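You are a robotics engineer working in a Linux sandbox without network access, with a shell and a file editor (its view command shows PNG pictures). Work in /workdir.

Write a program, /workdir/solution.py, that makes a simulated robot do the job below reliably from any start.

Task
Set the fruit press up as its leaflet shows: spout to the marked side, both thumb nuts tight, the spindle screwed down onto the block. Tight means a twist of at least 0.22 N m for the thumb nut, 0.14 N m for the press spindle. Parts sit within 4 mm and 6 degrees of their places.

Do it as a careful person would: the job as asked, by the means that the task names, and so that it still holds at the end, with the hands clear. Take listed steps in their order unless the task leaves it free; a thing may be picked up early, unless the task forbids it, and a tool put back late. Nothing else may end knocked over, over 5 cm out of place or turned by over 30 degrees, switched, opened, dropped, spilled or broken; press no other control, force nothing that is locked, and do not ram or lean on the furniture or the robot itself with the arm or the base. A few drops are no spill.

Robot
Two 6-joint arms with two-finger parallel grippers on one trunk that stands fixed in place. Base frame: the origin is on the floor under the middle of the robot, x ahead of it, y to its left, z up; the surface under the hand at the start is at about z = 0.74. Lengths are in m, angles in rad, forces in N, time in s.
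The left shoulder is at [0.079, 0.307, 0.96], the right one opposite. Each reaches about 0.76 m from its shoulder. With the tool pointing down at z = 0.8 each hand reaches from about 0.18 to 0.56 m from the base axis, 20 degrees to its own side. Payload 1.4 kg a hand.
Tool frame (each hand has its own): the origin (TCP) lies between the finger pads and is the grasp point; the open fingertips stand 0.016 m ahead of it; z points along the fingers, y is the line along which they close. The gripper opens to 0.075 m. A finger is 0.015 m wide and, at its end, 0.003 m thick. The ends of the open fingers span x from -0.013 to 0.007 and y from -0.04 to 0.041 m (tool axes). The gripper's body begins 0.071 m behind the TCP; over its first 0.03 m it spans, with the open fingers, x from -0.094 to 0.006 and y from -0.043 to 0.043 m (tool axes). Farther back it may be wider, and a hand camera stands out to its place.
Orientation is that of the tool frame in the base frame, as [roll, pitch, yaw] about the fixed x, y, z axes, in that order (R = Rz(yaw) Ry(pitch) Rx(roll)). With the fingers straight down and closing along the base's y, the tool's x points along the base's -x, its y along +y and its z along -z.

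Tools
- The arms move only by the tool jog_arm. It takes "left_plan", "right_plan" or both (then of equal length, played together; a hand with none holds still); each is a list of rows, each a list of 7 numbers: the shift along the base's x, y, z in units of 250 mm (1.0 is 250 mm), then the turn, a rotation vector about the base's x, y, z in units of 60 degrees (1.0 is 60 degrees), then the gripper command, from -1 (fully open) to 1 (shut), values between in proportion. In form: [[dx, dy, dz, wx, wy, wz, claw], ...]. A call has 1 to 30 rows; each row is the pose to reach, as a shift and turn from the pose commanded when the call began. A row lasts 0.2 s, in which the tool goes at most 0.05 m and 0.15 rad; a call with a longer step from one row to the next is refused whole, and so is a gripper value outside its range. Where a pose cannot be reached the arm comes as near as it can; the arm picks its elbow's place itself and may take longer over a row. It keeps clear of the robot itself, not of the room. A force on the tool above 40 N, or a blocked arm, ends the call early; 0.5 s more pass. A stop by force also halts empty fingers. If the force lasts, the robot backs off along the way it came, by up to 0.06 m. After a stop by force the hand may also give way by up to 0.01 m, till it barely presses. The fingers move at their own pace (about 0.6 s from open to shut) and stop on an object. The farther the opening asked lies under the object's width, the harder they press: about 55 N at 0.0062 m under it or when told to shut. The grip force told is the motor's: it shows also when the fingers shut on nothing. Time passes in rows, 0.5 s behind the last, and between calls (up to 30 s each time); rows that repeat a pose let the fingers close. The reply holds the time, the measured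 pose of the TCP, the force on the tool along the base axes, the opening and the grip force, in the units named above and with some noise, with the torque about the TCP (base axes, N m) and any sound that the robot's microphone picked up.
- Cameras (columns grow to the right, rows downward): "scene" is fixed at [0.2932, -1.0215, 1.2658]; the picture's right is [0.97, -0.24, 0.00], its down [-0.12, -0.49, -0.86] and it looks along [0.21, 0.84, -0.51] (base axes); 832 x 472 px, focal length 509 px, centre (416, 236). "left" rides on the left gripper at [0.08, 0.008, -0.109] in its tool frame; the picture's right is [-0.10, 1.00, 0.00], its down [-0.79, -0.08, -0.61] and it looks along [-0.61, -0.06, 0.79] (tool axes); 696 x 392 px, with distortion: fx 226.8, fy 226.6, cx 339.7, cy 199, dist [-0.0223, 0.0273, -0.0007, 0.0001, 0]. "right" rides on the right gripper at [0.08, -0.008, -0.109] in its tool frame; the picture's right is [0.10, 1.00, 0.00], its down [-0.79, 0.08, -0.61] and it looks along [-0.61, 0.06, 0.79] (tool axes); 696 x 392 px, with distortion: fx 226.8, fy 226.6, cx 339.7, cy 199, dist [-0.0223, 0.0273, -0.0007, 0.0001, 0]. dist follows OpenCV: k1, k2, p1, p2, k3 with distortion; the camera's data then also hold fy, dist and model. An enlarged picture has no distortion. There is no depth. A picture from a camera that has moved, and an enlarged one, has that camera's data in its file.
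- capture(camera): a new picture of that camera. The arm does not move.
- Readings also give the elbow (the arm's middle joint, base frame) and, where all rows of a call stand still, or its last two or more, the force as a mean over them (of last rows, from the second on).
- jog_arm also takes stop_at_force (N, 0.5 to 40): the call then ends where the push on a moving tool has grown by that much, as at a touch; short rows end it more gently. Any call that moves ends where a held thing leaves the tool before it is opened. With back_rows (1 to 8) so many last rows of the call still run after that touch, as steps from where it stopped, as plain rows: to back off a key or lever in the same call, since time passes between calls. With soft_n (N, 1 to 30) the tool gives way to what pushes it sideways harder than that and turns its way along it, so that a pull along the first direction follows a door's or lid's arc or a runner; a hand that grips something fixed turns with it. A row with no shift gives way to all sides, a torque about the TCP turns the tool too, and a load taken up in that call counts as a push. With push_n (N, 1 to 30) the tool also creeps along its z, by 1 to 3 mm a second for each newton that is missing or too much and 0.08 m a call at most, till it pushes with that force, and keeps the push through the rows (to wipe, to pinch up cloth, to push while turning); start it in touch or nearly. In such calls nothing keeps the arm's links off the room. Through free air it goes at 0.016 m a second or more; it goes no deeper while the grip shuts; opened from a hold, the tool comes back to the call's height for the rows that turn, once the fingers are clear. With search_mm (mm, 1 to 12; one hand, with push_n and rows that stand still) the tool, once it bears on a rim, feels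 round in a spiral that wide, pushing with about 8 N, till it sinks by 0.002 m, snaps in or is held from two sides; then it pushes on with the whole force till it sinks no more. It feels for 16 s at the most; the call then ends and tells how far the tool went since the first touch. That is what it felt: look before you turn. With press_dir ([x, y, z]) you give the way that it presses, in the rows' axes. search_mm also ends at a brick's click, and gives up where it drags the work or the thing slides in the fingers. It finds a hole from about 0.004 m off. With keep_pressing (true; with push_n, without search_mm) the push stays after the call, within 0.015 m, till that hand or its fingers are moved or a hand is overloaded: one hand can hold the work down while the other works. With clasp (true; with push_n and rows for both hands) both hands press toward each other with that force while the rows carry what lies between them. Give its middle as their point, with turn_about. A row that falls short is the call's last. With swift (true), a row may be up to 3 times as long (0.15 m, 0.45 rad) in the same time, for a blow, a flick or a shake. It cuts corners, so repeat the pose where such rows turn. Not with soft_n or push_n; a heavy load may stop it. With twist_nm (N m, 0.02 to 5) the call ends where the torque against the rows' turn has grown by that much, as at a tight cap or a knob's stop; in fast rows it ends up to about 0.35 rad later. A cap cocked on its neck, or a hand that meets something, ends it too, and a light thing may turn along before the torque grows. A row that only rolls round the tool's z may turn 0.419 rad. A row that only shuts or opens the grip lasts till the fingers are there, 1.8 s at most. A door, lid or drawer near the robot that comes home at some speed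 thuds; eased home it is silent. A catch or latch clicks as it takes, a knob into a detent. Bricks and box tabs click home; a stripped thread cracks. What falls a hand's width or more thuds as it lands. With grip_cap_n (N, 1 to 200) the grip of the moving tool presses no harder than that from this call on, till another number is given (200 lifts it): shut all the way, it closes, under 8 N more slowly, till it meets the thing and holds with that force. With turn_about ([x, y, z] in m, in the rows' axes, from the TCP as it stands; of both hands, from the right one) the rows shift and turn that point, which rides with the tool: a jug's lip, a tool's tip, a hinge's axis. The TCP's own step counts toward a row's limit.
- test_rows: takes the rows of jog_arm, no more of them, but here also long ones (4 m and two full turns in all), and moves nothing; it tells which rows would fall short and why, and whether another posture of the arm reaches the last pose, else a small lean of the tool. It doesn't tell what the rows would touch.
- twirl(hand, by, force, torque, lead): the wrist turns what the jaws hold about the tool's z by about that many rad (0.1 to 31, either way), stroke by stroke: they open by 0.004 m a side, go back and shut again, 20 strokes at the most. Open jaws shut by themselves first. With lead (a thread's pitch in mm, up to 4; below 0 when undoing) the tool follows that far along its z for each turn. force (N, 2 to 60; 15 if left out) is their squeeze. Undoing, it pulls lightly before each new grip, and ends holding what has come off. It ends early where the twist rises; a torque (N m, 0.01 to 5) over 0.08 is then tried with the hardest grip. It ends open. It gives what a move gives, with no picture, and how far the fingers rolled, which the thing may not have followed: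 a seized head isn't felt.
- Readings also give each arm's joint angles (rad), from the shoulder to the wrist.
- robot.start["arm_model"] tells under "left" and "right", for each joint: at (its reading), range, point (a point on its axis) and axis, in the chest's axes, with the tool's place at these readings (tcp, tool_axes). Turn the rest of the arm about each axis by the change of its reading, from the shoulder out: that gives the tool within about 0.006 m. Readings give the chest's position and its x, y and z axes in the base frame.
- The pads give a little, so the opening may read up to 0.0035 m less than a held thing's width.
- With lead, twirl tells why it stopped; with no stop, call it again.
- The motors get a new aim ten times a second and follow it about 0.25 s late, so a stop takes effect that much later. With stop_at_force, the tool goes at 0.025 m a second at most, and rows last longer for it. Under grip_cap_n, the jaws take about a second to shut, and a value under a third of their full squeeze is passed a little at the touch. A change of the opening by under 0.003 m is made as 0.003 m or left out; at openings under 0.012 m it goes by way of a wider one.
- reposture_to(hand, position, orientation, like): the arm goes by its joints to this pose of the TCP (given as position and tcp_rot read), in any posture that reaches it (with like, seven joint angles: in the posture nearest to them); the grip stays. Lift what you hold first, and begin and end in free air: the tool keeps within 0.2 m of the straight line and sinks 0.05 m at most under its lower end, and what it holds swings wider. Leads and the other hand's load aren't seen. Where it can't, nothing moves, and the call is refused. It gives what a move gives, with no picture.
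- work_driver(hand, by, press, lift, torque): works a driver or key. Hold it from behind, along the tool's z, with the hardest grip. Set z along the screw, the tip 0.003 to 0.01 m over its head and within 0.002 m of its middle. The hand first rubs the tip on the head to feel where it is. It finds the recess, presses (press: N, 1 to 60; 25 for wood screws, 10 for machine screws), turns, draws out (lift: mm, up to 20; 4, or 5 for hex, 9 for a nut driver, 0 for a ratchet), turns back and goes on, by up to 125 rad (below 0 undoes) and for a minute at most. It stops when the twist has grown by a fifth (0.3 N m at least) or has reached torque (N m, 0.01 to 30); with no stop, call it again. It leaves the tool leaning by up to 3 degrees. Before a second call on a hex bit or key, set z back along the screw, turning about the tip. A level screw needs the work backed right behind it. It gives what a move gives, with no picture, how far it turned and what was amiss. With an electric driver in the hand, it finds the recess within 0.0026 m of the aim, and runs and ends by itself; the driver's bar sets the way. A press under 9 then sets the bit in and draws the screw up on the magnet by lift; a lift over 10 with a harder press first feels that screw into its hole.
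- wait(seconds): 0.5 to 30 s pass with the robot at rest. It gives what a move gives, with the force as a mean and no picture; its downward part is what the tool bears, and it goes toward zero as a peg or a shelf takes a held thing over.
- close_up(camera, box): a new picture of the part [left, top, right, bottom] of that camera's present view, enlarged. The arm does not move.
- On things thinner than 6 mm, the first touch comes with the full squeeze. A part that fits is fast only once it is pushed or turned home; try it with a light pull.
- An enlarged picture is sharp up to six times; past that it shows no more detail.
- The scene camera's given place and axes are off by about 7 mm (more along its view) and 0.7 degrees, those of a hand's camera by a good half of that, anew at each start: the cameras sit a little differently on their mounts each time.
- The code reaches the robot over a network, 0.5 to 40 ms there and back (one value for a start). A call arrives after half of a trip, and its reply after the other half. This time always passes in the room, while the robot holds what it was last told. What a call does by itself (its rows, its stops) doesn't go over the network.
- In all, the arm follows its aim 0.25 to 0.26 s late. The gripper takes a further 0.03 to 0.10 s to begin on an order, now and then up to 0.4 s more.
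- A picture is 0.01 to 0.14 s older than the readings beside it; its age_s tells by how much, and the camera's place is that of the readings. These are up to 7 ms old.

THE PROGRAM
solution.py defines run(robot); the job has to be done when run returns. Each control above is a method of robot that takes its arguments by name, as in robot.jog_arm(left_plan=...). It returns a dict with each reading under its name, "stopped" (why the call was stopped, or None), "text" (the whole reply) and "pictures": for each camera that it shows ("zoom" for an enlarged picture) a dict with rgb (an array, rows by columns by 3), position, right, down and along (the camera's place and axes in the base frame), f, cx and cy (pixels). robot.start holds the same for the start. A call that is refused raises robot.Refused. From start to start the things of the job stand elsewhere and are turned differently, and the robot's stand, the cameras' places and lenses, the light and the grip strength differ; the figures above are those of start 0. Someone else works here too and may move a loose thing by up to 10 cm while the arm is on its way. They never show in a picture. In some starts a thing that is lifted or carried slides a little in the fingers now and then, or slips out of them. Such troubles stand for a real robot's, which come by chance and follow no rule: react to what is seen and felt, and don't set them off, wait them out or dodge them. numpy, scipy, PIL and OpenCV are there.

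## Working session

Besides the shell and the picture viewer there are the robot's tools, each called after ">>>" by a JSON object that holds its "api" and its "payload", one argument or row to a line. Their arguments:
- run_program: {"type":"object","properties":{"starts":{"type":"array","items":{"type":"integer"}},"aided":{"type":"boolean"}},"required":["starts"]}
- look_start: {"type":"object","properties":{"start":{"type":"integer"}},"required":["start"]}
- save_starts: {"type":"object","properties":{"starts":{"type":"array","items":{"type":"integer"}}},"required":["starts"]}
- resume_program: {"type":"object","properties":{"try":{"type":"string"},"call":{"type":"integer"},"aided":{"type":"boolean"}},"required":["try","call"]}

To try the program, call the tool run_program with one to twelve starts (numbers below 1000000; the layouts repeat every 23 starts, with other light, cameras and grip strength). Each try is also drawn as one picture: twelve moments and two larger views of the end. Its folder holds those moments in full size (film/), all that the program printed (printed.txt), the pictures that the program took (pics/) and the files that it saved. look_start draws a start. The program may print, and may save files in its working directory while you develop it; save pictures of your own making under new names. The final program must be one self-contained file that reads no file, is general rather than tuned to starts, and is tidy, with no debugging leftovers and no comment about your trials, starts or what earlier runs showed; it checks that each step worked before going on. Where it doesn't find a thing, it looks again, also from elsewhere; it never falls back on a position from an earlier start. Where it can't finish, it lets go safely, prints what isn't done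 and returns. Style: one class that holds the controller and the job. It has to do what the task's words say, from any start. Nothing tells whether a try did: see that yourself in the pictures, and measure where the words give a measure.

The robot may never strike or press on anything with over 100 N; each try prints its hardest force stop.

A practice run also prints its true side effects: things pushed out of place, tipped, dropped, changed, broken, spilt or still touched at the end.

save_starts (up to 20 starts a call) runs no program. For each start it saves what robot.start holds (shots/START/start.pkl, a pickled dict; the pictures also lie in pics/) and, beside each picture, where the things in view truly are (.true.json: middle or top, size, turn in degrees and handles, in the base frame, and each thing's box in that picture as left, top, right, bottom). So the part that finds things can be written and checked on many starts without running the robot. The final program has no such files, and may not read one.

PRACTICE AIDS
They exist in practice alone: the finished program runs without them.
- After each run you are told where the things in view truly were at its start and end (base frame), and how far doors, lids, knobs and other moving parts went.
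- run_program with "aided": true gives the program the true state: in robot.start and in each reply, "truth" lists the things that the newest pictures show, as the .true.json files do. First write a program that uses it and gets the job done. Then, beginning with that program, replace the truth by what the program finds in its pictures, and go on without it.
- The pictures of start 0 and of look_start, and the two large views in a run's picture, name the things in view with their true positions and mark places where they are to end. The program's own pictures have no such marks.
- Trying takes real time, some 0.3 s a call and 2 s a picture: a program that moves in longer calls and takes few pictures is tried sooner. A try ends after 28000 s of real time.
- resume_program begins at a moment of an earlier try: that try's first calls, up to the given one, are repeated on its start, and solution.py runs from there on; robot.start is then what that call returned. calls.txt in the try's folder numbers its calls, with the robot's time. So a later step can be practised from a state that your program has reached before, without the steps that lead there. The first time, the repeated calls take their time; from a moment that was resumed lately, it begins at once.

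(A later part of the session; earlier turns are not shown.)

```bash
cd /workdir; cat src/f_hands.py src/g_sight.py
```

```text
MARGIN = 0.02
ROW_UNITS = np.repeat([0.25, PI / 3], 3)
EFFORT = np.array([0.5, 0.4, 0.35, 0.25, 0.2, 0.25])


class Press:
    """The controller of both arms and the job of setting the press up."""

    def __init__(self, robot):
        self.robot, self.reading = robot, robot.start
        self.random = np.random.default_rng(0)
        self.places, self.lost, self.scores = {}, {}, {}
        self.sights, self.letterings = [], []
        self.bench = shift(0.5, 0, TABLE_Z) @ turn("z", -PI / 2)
        self.fence = (0.25, STUD_TOP)
        self.held, self.worker = dict.fromkeys(SIDE), None
        self.gape = dict.fromkeys(SIDE, FULL_GAPE)
        self.errors = dict.fromkeys(SIDE, USUAL_ERRORS)
        self.lenses = {hand: robot.start["pictures"][hand] for hand in SIDE}
        self.mounts = {hand: camera_mount(hand) for hand in SIDE}
        self.first_joints = {hand: self.joints(hand) for hand in SIDE}
        self.aims = {hand: self.read_pose(hand) for hand in SIDE}

    # Where the arms are.

    def read_pose(self, hand):
        spin = Rotation.from_euler("xyz", self.reading[hand + "_tcp_rot"])
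        return rigid(spin.as_matrix(), self.reading[hand + "_position"])

    def joints(self, hand):
        return solve(hand, self.read_pose(hand))

    def tool(self, hand, joints=None):
        return true_links(hand, self.joints(hand) if joints is None else joints, self.errors[hand])[-1]

    def joints_for(self, hand, tools):
        """The joint readings at which the tool truly stands at these poses."""
        errors = self.errors[hand]
        joints = solve(hand, inv(stand(hand, errors)) @ tools)
        return joints - sagged(hand, joints - sagged(hand, joints, errors), errors)

    def mount(self, hand):
        return nudge(EYE, np.r_[0, 0, 0, self.errors[hand][18:]]) @ self.mounts[hand]

    def camera(self, hand):
        return self.tool(hand) @ self.mount(hand)

    def arm(self, hand, joints=None, gape=None, load=None):
        """The shapes and poses of upper arm, forearm, wrist, hand, both fingers, camera and what is held."""
        frames = true_links(hand, self.joints(hand) if joints is None else joints, self.errors[hand])
        gape = self.reading[hand + "_grip_width"] if gape is None else gape
        load = load or self.held[hand]
        bodies = [(form, frames[index]) for index, form in ARM_SHAPES.items()]
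        bodies += jaw_bodies(frames[-1], gape) + [(CAMERA_SHAPE, frames[-1] @ self.mounts[hand])]
        return bodies + ([(SHAPES[load[0]], frames[-1] @ load[1])] if load else [])

    def things(self, *without):
        bodies = [(SHAPES[name], pose) for name, pose in self.places.items() if name not in without]
        return bodies + [(TRUNK, EYE)]

    def obstacles(self, hand, *without):
        """What a moving arm keeps clear of: things, the other arm, and the fence around and over the bench."""
        back, top = self.fence
        walls = [shift(y=back), *turn("z", np.array([-PI, PI]) / 2) @ shift(y=0.75), shift(z=top) @ turn("x", -PI / 2)]
        return self.things(*without) + self.arm(OTHER[hand]) + [(WALL, self.bench @ wall) for wall in walls]

    # Moving.

    def lose(self, hand):
        if self.held[hand]:
            name, pose = self.held[hand]
            self.lost[name], self.held[hand] = self.tool(hand) @ pose, None

    def play(self, hand, path, gapes=None, **options):
        """Sends an arm through joint angles, one row each. Tells whether a turn that watches its twist was cut short."""
        poses = links(hand, path)[-1]
        gapes = np.broadcast_to(self.gape[hand] if gapes is None else gapes, len(poses))
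        for first in range(0, len(poses), 30):
            part = slice(first, first + 30)
            before = self.read_pose(hand)
            rows = np.c_[gap(before, poses[part]) / ROW_UNITS, 1 - 2 * gapes[part] / FULL_GAPE]
            self.gape[hand] = gapes[part][-1]
            try:
                self.reading = self.robot.jog_arm(**{hand + "_plan": rows.tolist()}, **options)
            except self.robot.Refused as refusal:
                raise InterruptedError(str(refusal)) from refusal
            reached = self.read_pose(hand) if "out of reach" in self.reading["text"] else poses[part][-1]
            self.aims[hand] = nudge(self.aims[hand], gap(before, reached))
            if self.reading["stopped"]:
                self.aims[hand] = self.read_pose(hand)
                if "twist_nm" in options:
                    return True
                if "left the tool" in self.reading["stopped"]:
                    self.lose(hand)
                raise InterruptedError(self.reading["stopped"])
            for side, load in self.held.items():
                if load and self.reading[side + "_grip_width"] < PARTS[load[0]]["widths"].min() / 4:
                    self.lose(side)
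                    raise InterruptedError(f"the {load[0]} is not in the fingers")
            if hand == self.worker and "the other arm" in self.reading["text"]:
                self.park(OTHER[hand])
        return False

    def paced(self, hand, corners, pace, obstacles=None):
        """Rows along a path of joint angles, easing in and out, and slower where obstacles are near."""
        fine = np.vstack([np.linspace(a, b, 30) for a, b in zip(corners, corners[1:])])
        tools = links(hand, fine)[-1]
        steps = gap(tools[:-1], tools[1:])
        rows = np.max([norm(steps[:, :3], axis=1) / 0.04, norm(steps[:, 3:], axis=1) / 0.125,
                       abs(np.diff(fine, axis=0)).max(1) / 0.2], 0)
        if obstacles:
            rows /= np.clip(clearance(self.arm(hand, fine[1:]), obstacles) / 0.04, 0.3, 1)
        rows = np.r_[0, np.cumsum(rows + 1e-9)] / pace
        count = np.arange(1, int(rows[-1]) + 4)
        marks = np.cumsum(np.minimum(np.minimum(count, count[::-1]), 2.5))
        return np.stack([np.interp(marks / marks[-1] * rows[-1], rows, column) for column in fine.T], -1)

    def glide(self, hand, goal, pace=0.4, **options):
        """Moves the tool in a straight line."""
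        corners = self.joints_for(hand, blend(self.tool(hand), goal, 8))
        return self.play(hand, self.paced(hand, corners, pace), **options)

    def settle(self, hand, goal, tolerance=0.0006):
        """Takes up what friction has left between the tool and its goal, asking for less as the tries go on."""
        for limit in np.maximum(tolerance, [0, 0, 0, 0.0008, 0.0011, 0.0014, 0.0018, 0.0022]):
            miss = gap(self.tool(hand), goal)
            if norm(miss[:3]) < limit and norm(miss[3:]) < 15 * limit:
                return
            if norm(miss[:3]) > 0.004 or norm(miss[3:]) > 0.04:
                self.glide(hand, goal, 0.2)
            else:
                self.play(hand, self.joints_for(hand, goal)[None])

    def relax(self, hand):
        """Takes back the lead that the command has gained on the tool, under a load or against a stop."""
        now = self.read_pose(hand)
        lead = gap(self.aims[hand], now)
        size = max(norm(lead[:3]) / 0.02, norm(lead[3:]) / 0.1)
        if size > 0.15:
            self.play(hand, solve(hand, nudge(now, np.linspace(0.25, 1, 4)[:, None] * lead / max(size, 1))))

    def jaws(self, hand, gape, **options):
        self.play(hand, np.tile(self.joints(hand), (2, 1)), gape, **options)
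        return self.reading[hand + "_grip_width"]

    def waypoints(self, hand, ends):
        """Poses to pass through on a way: above and short of its ends, and scattered about."""
        axis = shift(*shoulder(hand)[:2, 3])
        tools = []
        for end in inv(axis) @ self.tool(hand, ends):
            tools.append(rigid(np.eye(3), EXITS[:, 1:].reshape(-1, 3) @ self.bench[:3, :3].T) @ end)
            bearing, out = np.arctan2(end[1, 3], end[0, 3]), np.hypot(end[0, 3], end[1, 3])
            level = turn("z", -bearing) @ end
            back, up = (grid.ravel() for grid in np.meshgrid([0, 0.04, 0.09, 0.15], [0.02, 0.05, 0.09, 0.14, 0.2]))
            tools.append(turn("z", bearing) @ shift(x=-back, z=up) @ level)
            swing, reach, height, twist = self.random.uniform((-1, 0.2, 0.82, -1.4), (1, 0.55, 1.08, 1.4), (200, 4)).T
            twisted = rigid((turn("z", twist) @ level)[:, :3, :3], np.tile(level[:3, 3], (200, 1)))
            tools.append(turn("z", bearing + swing) @ shift(x=reach - out, z=height - end[2, 3]) @ twisted)
        joints = self.joints_for(hand, axis @ np.vstack(tools))
        return joints[slack(joints) > 0.08]

    def route(self, hand, goal, margin, widening):
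        """Joint angles to pass through to a goal, or None. The room kept widens from that at its ends to the margin."""
        obstacles = self.obstacles(hand)
        gape = max(self.gape[hand], self.reading[hand + "_grip_width"])
        ends = np.array([self.joints(hand), goal])
        rooms = clearance(self.arm(hand, ends, gape), obstacles)
        tips = self.tool(hand, ends)[:, :3, 3]

        def fits(joints):
            bodies = self.arm(hand, joints, gape)
            away = norm(bodies[GRIPPER][0][1][:, None, :3, 3] - tips, axis=2)
            need = np.minimum(np.minimum(0.8 * rooms, rooms) - 0.002 + widening * away, margin).min(1)
            upright = not self.held[hand] or self.held[hand][0] == "spindle" or bodies[-1][1][:, 2, 2] > upright_limit
            return (clearance(bodies, obstacles) >= need) & upright

        def passable(a, b):
            return fits(np.linspace(a, b, int(norm((b - a) * EFFORT) / 0.011) + 3)).all()

        upright_limit = self.arm(hand, ends)[-1][1][:, 2, 2].min() - 0.07
        if passable(*ends):
            return ends
        nodes = self.waypoints(hand, ends)
        nodes = np.vstack([ends, nodes[fits(nodes)]])
        lengths = norm((nodes[:, None] - nodes) * EFFORT, axis=2) + 0.002
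        near = lengths <= np.sort(lengths, axis=1)[:, [min(14, len(nodes) - 1)]]
        path = lazy_path(lengths * (near | near.T), lambda a, b: passable(nodes[a], nodes[b]))
        if path is None:
            return None
        corners = [0]
        while corners[-1] != 1:
            later = path[path.index(corners[-1]) + 1:]
            corners.append(next((b for b in later[:0:-1] if passable(nodes[corners[-1]], nodes[b])), later[0]))
        return nodes[corners]

    def travel(self, hand, goal, margin=MARGIN):
        """Takes an arm to joint angles. Tells whether it got there."""
        routes = (self.route(hand, goal, margin, widening) for widening in (0.15, 0.05, 0.02, 0.005))
        corners = next((route for route in routes if route is not None), None)
        if corners is None:
            return False
        legs = zip(corners, corners[1:]) if self.held[hand] else [corners]
        for leg in legs:
            rows = self.paced(hand, leg, 0.75 if self.held[hand] else 1.0, self.things())
            self.play(hand, np.vstack([rows, leg[-1]]))
            if self.held[hand]:
                self.settle(hand, self.tool(hand, leg[-1]), 0.003)
        return True

    def park(self, hand):
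        goal = np.array([0.15 * SIDE[hand], -0.55, 2.05, 1.35, 0, 0])
        return abs(self.joints(hand) - goal).max() < 0.1 or self.travel(hand, goal)
    # Seeing.

    def picture(self, hand, point=None, radius=None):
        """A picture of a hand's camera, enlarged around a point if one is given."""
        lens, pose = self.lenses[hand], self.camera(hand)
        size = np.array(lens["rgb"].shape[1::-1])
        middle, half = size / 2, size / 2
        if point is not None:
            local = apply(inv(pose), point)[0]
            depth = max(local[2], 0.02)
            half = half * np.clip(radius * lens["f"] * norm(local) / depth ** 2 / half[1], 1 / 6, 1)
            middle = np.clip(local[:2] / depth * lens["f"] + [lens["cx"], lens["cy"]], half, size - half)
        edges = np.r_[middle - half, middle + half].round().astype(int).tolist()
        shot = self.robot.close_up(camera=hand, box=edges)["pictures"]["zoom"]
        return dict(rgb=shot["rgb"], features=features(shot["rgb"]), tensors={}, f=shot["f"], pose=pose,
                    centre=np.array([shot["cx"], shot["cy"]]) - 0.5)

    def screens(self, hand, *without):
        """What may hide a thing from this hand's camera."""
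        bodies = self.things(*without)
        for side in SIDE:
            arm = self.arm(side)
            bodies += arm[GRIPPER if side == hand else BARE_ARM]
            if self.held[side] and self.held[side][0] not in without:
                bodies += arm[LOAD]
        return bodies

    def view(self, hand, name, pose, unlike=(), beside=(), margin=0.03, with_frame=False):
        """Takes a hand's camera to where it sees a thing well, unlike the given eyes, and clear of beside."""
        form = SHAPES[name]
        point = apply(pose, form["middle"])[0]
        nearest = max(0.2, 2.2 * form["radius"])
        if with_frame:
            point, nearest = (point + 2 * apply(self.places["frame"], (0, 0, 0.09))[0]) / 3, 0.3
        low, high = (nearest, -PI, 0.4, -0.5, 0.3, -0.4), (nearest + 0.25, PI, 1.35, 0.5, 0.5, 0.4)
        far, bearing, down, roll, up, aside = self.random.uniform(low, high, (5000, 6)).T
        cameras = (shift(*point) @ turn("z", bearing) @ turn("y", PI / 2 + down) @ turn("z", PI / 2 + roll)
                   @ shift(z=-far) @ turn("x", -up) @ turn("y", aside))
        joints = self.joints_for(hand, cameras @ inv(self.mount(hand)))
        costs = norm((joints - self.joints(hand)) * EFFORT, axis=1) + 2 * far + 0.5 * abs(down - 0.85)
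        for eye in unlike:
            costs += 1.5 * np.exp(-(1 - abs(unit(cameras[:, :3, 3] - point) @ unit(eye - point))) / 0.2)
        order = np.flatnonzero(slack(joints) > 0.08)
        order = order[np.argsort(costs[order])[:240]]
        others = self.things(name) + self.arm(OTHER[hand]) + list(beside)
        arms = self.arm(hand, joints[order])
        apart = clearance(arms, self.arm(OTHER[hand]) + list(beside), 0) > 0.058
        order = order[apart & (clearance(arms, self.obstacles(hand) + [(form, pose)]) > margin)][:50]
        points = apply(pose, form["points"][::len(form["points"]) // 40])
        for index in order:
            costs[index] += 1.5 * blocked(others, cameras[index, :3, 3], points).mean()
        return any(self.travel(hand, joints[index]) for index in order[np.argsort(costs[order])[:4]])

    def find_fingers(self, hand):
        """Measures how the camera sits on its mount, from where it sees the open fingertips."""
        picture = self.picture(hand, apply(self.tool(hand), (0, 0, 0.006))[0], 0.036)
        picture["pose"] = mount = self.mounts[hand]
        guesses = shift(*np.outer(mount[:3, 2], np.linspace(-0.009, 0.009, 7)))
        tips, _, score = max((match([picture], FINGERTIPS, guess, spread(0.004, 0.004, 0.002, 0.002), reach=0.012)
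                              for guess in guesses), key=lambda fit: fit[2])
        if score > 0.62:
            self.mounts[hand] = shift(*-tips[:3, 3]) @ mount
        return score

    def sight(self, hand, slop):
        """Looks at the frame, and corrects the arms' readings by what is seen. Tells whether it was made out."""
        picture = self.picture(hand, apply(self.bench, (0, 0, 0.08))[0], 0.13 + 0.01 * slop)
        doubt = carried(slop ** 2 * spread(0.005, 0.005, 0.015, 0.015), (self.bench - picture["pose"])[:3, 3])
        bodies = self.screens(hand, "frame")
        seen, covariance, score = seek(picture, SHAPES["frame"], self.bench, doubt, bodies, 0.025 * slop, 16 * slop)
        self.note("sight", hand, score, mm(gap(self.bench, seen)))
        if score < 0.58 or shown(picture, SHAPES["frame"], seen, bodies) < 0.6:
            return False
        self.add_sight(hand, picture, seen, covariance)
        return True

    def add_sight(self, hand, picture, seen, covariance):
        covariance = covariance + carried(spread(0.0006, 0.0006, 0.0016, 0.0016), (seen - picture["pose"])[:3, 3])
        self.sights.append((hand, self.joints(hand), inv(picture["pose"]) @ seen, inv(np.linalg.cholesky(covariance))))
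        self.calibrate()
        face = apply(seen, [(-0.07, -0.08, 0.0135), (0.07, -0.08, 0.0135)])
        if in_view(picture, project(picture, face)).all() and unit(face[0] - picture["pose"][:3, 3]) @ seen[:3, 1] > 0.35:
            self.letterings.append(lettering(picture, seen))

    def calibrate(self):
        """Fits both arms' errors and the frame's place to all the sights of the frame."""
        frame, count = self.places["frame"], len(ERROR_SPREAD)
        groups = {hand: [np.array(column) for column in zip(*(s[1:] for s in self.sights if s[0] == hand))]
                  for hand in SIDE}

        def unpack(values):
            errors = dict(zip(SIDE, USUAL_ERRORS + values[3:].reshape(2, count) * ERROR_SPREAD))
            return nudge(frame, np.r_[values[:2], 0, 0, 0, values[2]] * 0.1), errors

        def misses(values):
            place, errors = unpack(values)
            result = [values]
            for hand, first in self.first_joints.items():
                drift = true_links(hand, first, errors[hand])[-1] - links(hand, first)[-1]
                result.append(drift[:3, 3] / 0.006)
                if groups[hand]:
                    joints, seen, weights = groups[hand]
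                    mount = nudge(EYE, np.r_[0, 0, 0, errors[hand][18:]]) @ self.mounts[hand]
                    cameras = true_links(hand, joints, errors[hand])[-1] @ mount
                    result.append((weights @ gap(place, cameras @ seen)[..., None]).ravel())
            return np.concatenate(result)

        start = np.r_[0, 0, 0, np.ravel([(self.errors[hand] - USUAL_ERRORS) / ERROR_SPREAD for hand in SIDE])]
        fit = least_squares(misses, start, loss="soft_l1", f_scale=2.5, max_nfev=10)
        self.bench, self.errors = unpack(fit.x)
        self.places["frame"] = self.bench

    def learn_arm(self, hand):
        """Views the frame from several sides, so that the arm's errors become known."""
        eyes, count = [], 0
        for _ in range(12):
            self.view(hand, "frame", self.bench, eyes, margin=0.04)
            eyes.append(self.camera(hand)[:3, 3])
            count += self.sight(hand, 1 if count else 2)
            if count == 5:
                return self.park(hand)
        raise RuntimeError("the press frame can't be made out")

    def close_look(self, hand, name, pose, slop=0.012):
        form = SHAPES[name]
        return self.picture(hand, apply(pose, form["middle"])[0], form["radius"] + slop)

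    def look(self, hand, name, reach=0.015, lean=0.006, wholly=False):
        """Finds a part near its known place. Tells whether it is there and, wholly, whether its turn shows too."""
        guess, bodies = self.places[name], self.screens(hand, name)
        doubt = spread(0.6 * reach, 0.002 + 0.03 * lean, max(lean, 0.08 * (name == "spindle")), 0.3 if "nut" in name else 0.08)
        picture = self.close_look(hand, name, guess, reach)
        pose, _, score = make_out(picture, name, guess, doubt, bodies, reach, 8 + int(100 * lean))
        self.note("look", hand, name, guess, pose, score)
        if not convincing(name, score):
            return False
        self.places[name] = pose
        return not (wholly and name == "pan" and by_spout(picture, pose, bodies) is None)

    def bearing(self, hand):
        """The move that takes a camera from its reckoned place to where the frame shows it to be, with its covariance."""
        frame = self.places["frame"]
        picture = self.picture(hand, apply(frame, (0, 0, 0.095))[0], 0.135)
        doubt = carried(spread(0.003, 0.003, 0.006, 0.006), frame[:3, 3] - picture["pose"][:3, 3])
        seen, covariance, score = seek(picture, SHAPES["frame"], frame, doubt, self.screens(hand, "frame"), 0.008, 3, 0.6)
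        self.note("bearing", hand, "frame", frame, seen, score)
        return (frame @ inv(seen), covariance) if score > 0.45 else (EYE, doubt)

    def gauge(self, name, guess, hands, doubt):
        """Measures a part's pose against the frame, with the cameras of these hands. None if it isn't seen."""
        information, pull, scores = inv(doubt), np.zeros(6), []
        for hand in hands:
            fix, blur = self.bearing(hand)
            picture = self.close_look(hand, name, inv(fix) @ guess)
            picture["pose"] = fix @ picture["pose"]
            pose, covariance, score = make_out(picture, name, guess, 2 * doubt, self.screens(hand, name), 0.01, 4, 0.6)
            self.note("gauge", hand, name, guess, pose, score)
            if score > 0.45:
                ray = np.r_[pose[:3, 3] - picture["pose"][:3, 3], 0, 0, 0]
                weight = inv(covariance + carried(blur, pose[:3, 3] - self.places["frame"][:3, 3])
                             + np.outer(ray, ray) * 0.012 ** 2 + spread(0.0003, 0.0003, 0.003, 0.003))
                information, pull = information + weight, pull + weight @ gap(guess, pose)
                scores.append(score)
        return nudge(guess, np.linalg.solve(information, pull)) if scores else None

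    def note(self, *items):
        pass
```

```bash
cd /workdir; cat src/i_move.py
```

```text
    # Planning the moves of parts.

    def stance_costs(self, hand, part, poses, rise):
        """What it costs to stand at each grip of a part in each pose, to back off and to rise from there."""
        tools = poses[:, None] @ part["grips"]
        stages = np.array([tools, tools @ shift(z=-RUN_UP / 2), tools @ shift(z=-RUN_UP), shift(z=rise) @ tools])
        joints = self.joints_for(hand, stages)
        free = slack(joints).min(0)
        costs = np.where((free > 0.03 * part["spare"]) & (abs(tools[..., 2, 1]) < 0.4), 0.15 / (abs(free) + 0.05), np.inf)
        index = np.nonzero(np.isfinite(costs))
        if len(index[0]):
            bodies = self.arm(hand, joints[(slice(None), *index)], part["gape"])[BARE_ARM]
            rooms = clearance(bodies, self.things(part["name"]), TABLE_Z - 0.003)
            room = np.minimum(rooms.min(0), rooms[2] - 0.006)
            costs[index] += np.where(room > 0.0025 * part["spare"], 0.005 / (abs(room) + 1e-9), np.inf)
            costs[index] += 0.3 * (1 + tools[index][:, 2, 2])
        return costs + part["penalties"] / 2

    def seat_costs(self, hand, part, seats):
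        """The stance costs at a seat, for grips that also leave a straight way between it and free air."""
        costs = self.stance_costs(hand, part, seats, part["depth"] + HOVER)
        costs[:, part["penalties"] >= ROUGH] = np.inf
        index = np.nonzero(np.isfinite(costs))
        if len(index[0]):
            offsets = EXITS @ self.bench[:3, :3].T + [0, 0, part["depth"] + HOVER]
            poses = rigid(np.eye(3), offsets)[:, :, None] @ seats[index[0]]
            joints = self.joints_for(hand, poses @ part["grips"][index[1]])
            bodies = self.arm(hand, joints, part["gape"])[BARE_ARM] + [(SHAPES[part["name"]], poses)]
            rooms = np.where(slack(joints) > 0.03 * part["spare"], clearance(bodies, self.things(part["name"])), 0)
            room = np.where(rooms > MARGIN, np.minimum.accumulate(rooms, axis=1), 0).max((0, 1))
            costs[index] += np.where(room > 0.006 * part["spare"], 0.004 / (abs(room) + 1e-9), np.inf)
        return costs

    def seat_of(self, name):
        """Where a part belongs: on the frame's axes, drawn halfway to the middle of the part that it sits on."""
        part, frame = PARTS[name], self.places["frame"]
        below = (inv(frame) @ self.places[part["on"]])[:2, 3]
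        return frame @ shift(*(below if name == "spindle" else below / 2)) @ part["at"]

    def free_spots(self, name, count):
        """Poses in which a part could be put down on the table for a new grip."""
        x, y, spin = self.random.uniform((-0.42, -0.24, -PI), (0.42, 0.12, PI), (20 * count, 3)).T
        spots = self.bench @ shift(x, y) @ turn("z", spin) @ lying(name)
        above = np.array([spots, shift(z=0.08) @ spots])
        return spots[clearance([(SHAPES[name], above)], self.things(name), 0).min(0) > 0.03][:count]

    def choose_grip(self, name):
        """The hand and tool pose to take a part with: for its seat if that is easy, else for a stop on the table."""
        part, options = PARTS[name], []
        starts, seats = self.places[name] @ part["turns"], self.seat_of(name) @ part["seatings"]
        for hand in SIDE:
            takes = self.stance_costs(hand, part, starts, LIFT)
            totals = takes + np.minimum(self.seat_costs(hand, part, seats).min(0), DETOUR)
            first, grip = np.unravel_index(np.argmin(totals), totals.shape)
            options.append((totals[first, grip], hand, starts[first] @ part["grips"][grip]))
        cost, hand, tool = min(options, key=lambda option: option[0])
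        self.note("plan", name, (cost, hand, tool, tool, True))
        return (hand, tool) if np.isfinite(cost) else None

    def choose_tow(self, hand):
        """The tool pose at which to catch hold of the beam, and the pull that brings it nearer past other things."""
        beam, options = self.places["beam"], []
        starts, inward = beam @ EITHER_WAY, np.arctan2(*(shoulder(hand) - beam)[1::-1, 3])
        for aside in np.linspace(-0.9, 0.9, 7):
            pull = shift(*np.outer([np.cos(inward + aside), np.sin(inward + aside)], [0, 0.03, 0.06]))
            costs = np.max([self.stance_costs(hand, TOWING, step @ starts, 0.01) for step in pull], 0)
            for first, grip in zip(*np.nonzero(costs < costs.min() + 2)):
                tool = starts[first] @ TOWING["grips"][grip]
                swept = pull[:, None] @ blend(beam, tool @ squeezed("beam", inv(tool) @ beam), 3)
                room = clearance([(SHAPES["beam"], swept)], self.things("beam"), 0).min()
                options.append((costs[first, grip] + aside ** 2 - 100 * min(room, 0.02), tool, pull[-1]))
        if not options:
            raise RuntimeError("no hand can reach the beam")
        self.note("plan", "beam", (min(o[0] for o in options), hand, min(options, key=lambda option: option[0])[1], beam, True))
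        return min(options, key=lambda option: option[0])[1:]

    def choose_end(self, hand):
        """Where the held part goes next, and whether that is its seat or a spot on the table for a new grip."""
        name, pose = self.held[hand]
        part, seat = PARTS[name], self.seat_of(name)
        hold = dict(part, grips=inv(pose)[None], penalties=np.zeros(1), spare=0.2)
        seats = seat @ (FINE_WAYS if len(part["seatings"]) > 2 else part["seatings"])
        costs = self.seat_costs(hand, hold, seats)[:, 0]
        best = (costs.min(), seats[np.argmin(costs)], True)
        if best[0] > DETOUR + 1:
            puts = {side: self.seat_costs(side, part, seat @ part["seatings"]).min(0) for side in SIDE}
            good = {side: np.argsort(costs)[:60] for side, costs in puts.items()}
            for number, spot in enumerate(self.free_spots(name, 400)):
                if number > 60 and best[0] < DETOUR + 2:
                    break
                ways = spot @ part["turns"]
                drops = self.stance_costs(hand, hold, ways, LIFT)[:, 0] + 1
                if drops.min() + 1 < best[0]:
                    again = min((self.stance_costs(side, dict(part, grips=part["grips"][some], penalties=part["penalties"][some]),
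                                                   ways, LIFT) + puts[side][some]).min() for side, some in good.items())
                    best = min(best, (drops.min() + again, ways[np.argmin(drops)], False), key=lambda end: end[0])
        if np.isinf(best[0]):
            raise RuntimeError(f"there is no place for the {name}")
        self.note("plan", name, (best[0], hand, best[1] @ inv(pose), best[1], best[2]))
        return best[1:]

    # Moving parts.

    def holder(self, name):
        return next((hand for hand, load in self.held.items() if load and load[0] == name), None)

    def close_in(self, part, hand, goal):
        """Brings open jaws round a part, following the part if it stands a little off. Gives the tool's pose."""
        name = part["name"]
        self.park(OTHER[hand])
        self.worker, self.gape[hand] = hand, part["gape"]
        if not self.travel(hand, self.joints_for(hand, goal @ shift(z=-RUN_UP))):
            raise InterruptedError(f"no way to the {name}")
        for back in (0.025, 0):
            before = self.places[name]
            found = self.look(hand, name)
            spin = 0 if len(part["turns"]) > 2 else gap(before, self.places[name])[5]
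            if not found or abs(spin) > 0.25:
                raise InterruptedError(f"the {name} is not where it was")
            goal = shift(*self.places[name][:3, 3]) @ turn("z", spin) @ shift(*-before[:3, 3]) @ goal
            self.glide(hand, goal @ shift(z=-back), 0.3)
        self.settle(hand, goal)
        return goal

    def tow(self):
        """Draws the beam nearer. The fingers brush the table as they close, so that both catch it."""
        hand = self.nearer_first(self.places["beam"])[0]
        goal, pull = self.choose_tow(hand)
        goal = self.close_in(TOWING, hand, goal)
        self.glide(hand, shift(z=-0.007) @ goal, 0.15)
        if self.jaws(hand, 0, grip_cap_n=30) < 0.02:
            raise InterruptedError("the fingers missed the beam")
        self.note("towing", self.reading[hand + "_grip_width"])
        self.glide(hand, pull @ self.tool(hand), 0.2)
        self.note("towed", self.reading[hand + "_grip_width"], self.reading[hand + "_contact_force"])
        self.back_off(hand)
        self.lost["beam"] = pull @ self.places.pop("beam")

    def take(self, name):
        """Grips a part and lifts it. A beam that lies too far for that is towed nearer instead."""
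        part, choice = PARTS[name], self.choose_grip(name)
        if choice is None:
            if name != "beam":
                raise RuntimeError(f"no hand can reach the {name}")
            return self.tow()
        hand = choice[0]
        goal = self.close_in(part, *choice)
        width = self.jaws(hand, 0, grip_cap_n=200)
        self.note("took", hand, name, width)
        if not part["widths"].min() / 4 < width < part["widths"].max() + 0.008:
            raise InterruptedError(f"the fingers missed the {name}")
        self.held[hand] = (name, squeezed(name, inv(self.tool(hand)) @ self.places.pop(name)))
        self.aims[hand] = self.read_pose(hand)
        self.glide(hand, shift(z=LIFT) @ goal, 0.25)
        self.settle(hand, shift(z=LIFT) @ goal, 0.003)
        self.check_hold(hand)

    def check_hold(self, hand):
        """Looks how a part lies in the fingers. Tells whether it was made out there."""
        name, pose = self.held[hand]
        guess = self.tool(hand) @ pose
        for slop in (1, 3):
            seen, _, score = make_out(self.close_look(hand, name, guess), name, guess,
                                      slop ** 2 * spread(0.002, 0.002, 0.04, 0.04), self.screens(hand, name), 0.008 * slop, 4 * slop)
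            self.note("hold", hand, name, guess, seen, score)
            if convincing(name, score):
                self.held_at(hand, seen)
                return True
        return False

    def held_at(self, hand, seen):
        """Takes over where the held part is seen to be. One that has shifted much needs a new plan."""
        name, pose = self.held[hand]
        moved = gap(self.tool(hand) @ pose, seen)
        self.held[hand] = (name, inv(self.tool(hand)) @ seen)
        if norm(moved[:3]) > 0.015 or norm(moved[3:]) > 0.3:
            raise InterruptedError(f"the {name} has shifted in the fingers")

    def tool_for(self, hand, pose):
        """The tool pose that brings the held part to a pose."""
        return pose @ inv(self.held[hand][1])

    def let_go(self, hand):
        name, pose = self.held[hand]
        self.relax(hand)
        tool = self.tool(hand)
        self.places[name], self.held[hand] = tool @ pose, None
        self.jaws(hand, PARTS[name]["gape"])
        self.glide(hand, tool @ shift(z=-RUN_UP), 0.3)

    def put_down(self, hand, spot):
        name = self.held[hand][0]
        if not self.travel(hand, self.joints_for(hand, self.tool_for(hand, shift(z=LIFT) @ spot))):
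            raise InterruptedError(f"no way to put the {name} down")
        self.check_hold(hand)
        self.glide(hand, self.tool_for(hand, shift(z=0.01) @ spot), 0.2)
        self.glide(hand, self.tool_for(hand, shift(z=-0.003) @ spot), 0.15)
        self.let_go(hand)
        self.places[name] = spot
        if not self.look(hand, name):
            raise InterruptedError(f"the {name} is not where it was put")

    def watchers(self, hand, name, pose, eyes, beside=()):
        """Yields the working hand, and the other one both where it last looked from and at a new side."""
        watcher = OTHER[hand]
        yield from [hand, watcher] if eyes else [hand]
        if self.view(watcher, name, pose, [self.camera(hand)[:3, 3]] + eyes[-1:], beside, with_frame=True):
            eyes.append(self.camera(watcher)[:3, 3])
            yield watcher

    def line_up(self, hand, goal, eyes, beside):
        """Brings the held part to a pose at the frame, under the eyes of both cameras."""
        name = self.held[hand][0]
        for _ in range(4):
            first = not eyes
            seen = self.gauge(name, self.tool(hand) @ self.held[hand][1], self.watchers(hand, name, goal, eyes, beside),
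                              spread(0.003, 0.003, 0.04, 0.04))
            if seen is None:
                raise InterruptedError(f"the {name} can't be made out in the hand")
            self.held_at(hand, seen)
            miss = gap(seen, goal)
            self.note("miss", name, miss)
            if norm(miss[:2]) > 0.001 or abs(miss[2]) > 0.003 or norm(miss[3:]) > 0.02:
                self.settle(hand, self.tool_for(hand, goal), 0.0005)
            if norm(miss[:2]) < 0.002 and abs(miss[2]) < 0.005 and not first:
                return

    def lower(self, hand, seat, start):
        """Lowers the held part from a height into its seat, and tries round about if it catches. Tells whether it sank."""
        def height():
            return (inv(seat) @ self.tool(hand) @ self.held[hand][1])[2, 3]

        def lead():
            return self.read_pose(hand)[2, 3] - self.aims[hand][2, 3]

        free, down = lead(), -0.003 if self.held[hand][0] in THREADS else 0.0012
        for attempt, radius in enumerate([0, *np.linspace(0.0018, 0.003, 7)]):
            aim = seat @ shift(radius * np.cos(2.4 * attempt), radius * np.sin(2.4 * attempt))
            if attempt:
                start = height() + 0.003
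                self.relax(hand)
                self.settle(hand, self.tool_for(hand, shift(z=start) @ aim), 0.001)
            for level in np.r_[start - 0.003, start - 0.006, np.arange(start - 0.009, 0, -0.007), -0.001, -0.003, -0.003]:
                self.glide(hand, self.tool_for(hand, shift(z=max(level, -0.003)) @ aim), 0.15)
                self.note("miss", self.held[hand][0], gap(self.tool(hand) @ self.held[hand][1], seat))
                if height() < down or lead() > free + 0.01 and height() > level + 0.0035:
                    break
            if height() < 0.0035:
                return True
            self.note("caught", height(), lead() - free)
        return False

    def insert(self, hand, seat):
        """Lines the held part up over its seat, lowers it in, lets go and checks where it sits."""
        name = self.held[hand][0]
        depth, eyes = PARTS[name]["depth"], []
        above = self.joints_for(hand, self.tool_for(hand, shift(z=depth + HOVER) @ seat))
        path = self.arm(hand, above)[BARE_ARM] + self.arm(hand, self.joints_for(hand, self.tool_for(hand, seat)))[BARE_ARM]
        if not self.travel(hand, above):
            raise InterruptedError(f"no way to the seat of the {name}")
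        self.check_hold(hand)
        self.line_up(hand, shift(z=depth + 0.004) @ seat, eyes, path)
        if not self.lower(hand, seat, depth + 0.004):
            self.relax(hand)
            self.settle(hand, self.tool_for(hand, shift(z=depth + HOVER) @ seat), 0.002)
            raise InterruptedError(f"the {name} doesn't go in")
        if name not in ("beam", "spindle"):
            self.line_up(hand, seat if name in THREADS else shift(z=0.001) @ seat, eyes, path)
        self.note("miss", name, gap(self.tool(hand) @ self.held[hand][1], seat))
        self.let_go(hand)
        seen = self.gauge(name, self.places[name], self.watchers(hand, name, seat, eyes), spread(0.003, 0.003, 0.03, 0.04))
        self.note("seated", name, seen, seat)
        if seen is None:
            raise InterruptedError(f"the {name} is not in its seat")
        self.places[name] = seen

    def seated(self, name):
        if name not in self.places:
            return False
        pose = inv(self.places["frame"] @ PARTS[name]["at"]) @ self.places[name]
        askew = abs(wrap(yaw_of(pose), 2 * PI / len(PARTS[name]["seatings"]))) if len(PARTS[name]["seatings"]) < 3 else 0
        return norm(pose[:2, 3]) < 0.0032 and pose[2, 3] < 0.005 and max(lean_of(pose), askew) < 0.075

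    def square(self, name):
        """Takes a seated part to be level and at its seat's height, which is surer than any picture."""
        pose = self.places[name]
        self.places[name] = shift(*pose[:2, 3], self.seat_of(name)[2, 3]) @ turn("z", yaw_of(pose))

    def back_off(self, hand):
        """Opens an empty hand and draws it back from whatever it is at."""
        self.relax(hand)
        self.jaws(hand, min(max(self.gape[hand], self.reading[hand + "_grip_width"] + 0.02), FULL_GAPE))
        self.glide(hand, shift(z=0.01) @ self.tool(hand) @ shift(z=-RUN_UP), 0.3)

    def set_aside(self, hand):
        """Puts a held part on a free spot of the table."""
        name, pose = self.held[hand]
        hold = dict(PARTS[name], grips=inv(pose)[None], penalties=np.zeros(1), spare=0.2)
        ways = np.vstack([spot @ hold["turns"] for spot in self.free_spots(name, 100)])
        self.put_down(hand, ways[np.argmin(self.stance_costs(hand, hold, ways, LIFT))])

    def recover(self, name, mishaps):
        """Gets the hands free after a mishap and finds the part again, unless it is still well held."""
        hand = self.holder(name)
        if hand:
            self.relax(hand)
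            if not self.check_hold(hand) and self.reading[hand + "_grip_width"] < 0.0015:
                return self.lose(hand)
            if mishaps % 3 == 0:
                self.set_aside(hand)
            return
        if self.worker:
            self.back_off(self.worker)
        seat = self.seat_of(name)
        if name in self.lost and name not in self.places and norm((self.lost[name] - seat)[:2, 3]) < 0.015:
            self.places[name] = shift(*seat[:3, 3]) @ turn("z", yaw_of(self.lost[name]))
        if name in self.places and not self.inspect(name) and norm((self.lost[name] - seat)[:2, 3]) < 0.015:
            self.places[name] = self.lost[name]
            self.inspect(name, 0.15)

    def install(self, name):
        """Brings a part to its seat, by way of the table where the first grip doesn't suit, and tightens it."""
        mishaps = recovered = 0
        for _ in range(40):
            try:
                if recovered < mishaps:
                    recovered = mishaps
                    self.recover(name, mishaps)
                if not self.holder(name) and name not in self.places:
                    self.worker = None
                    self.find(name)
                    if name not in self.places:
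                        raise RuntimeError(f"the {name} is not to be found")
                if self.seated(name):
                    return self.screw(name) if name in THREADS else self.square(name)
                hand = self.holder(name)
                if hand:
                    end, final = self.choose_end(hand)
                    self.insert(hand, end) if final else self.put_down(hand, end)
                else:
                    self.take(name)
            except InterruptedError as mishap:
                print(f"Trying again: {mishap}")
                mishaps += 1
        raise RuntimeError(f"the {name} didn't get to its place")
```

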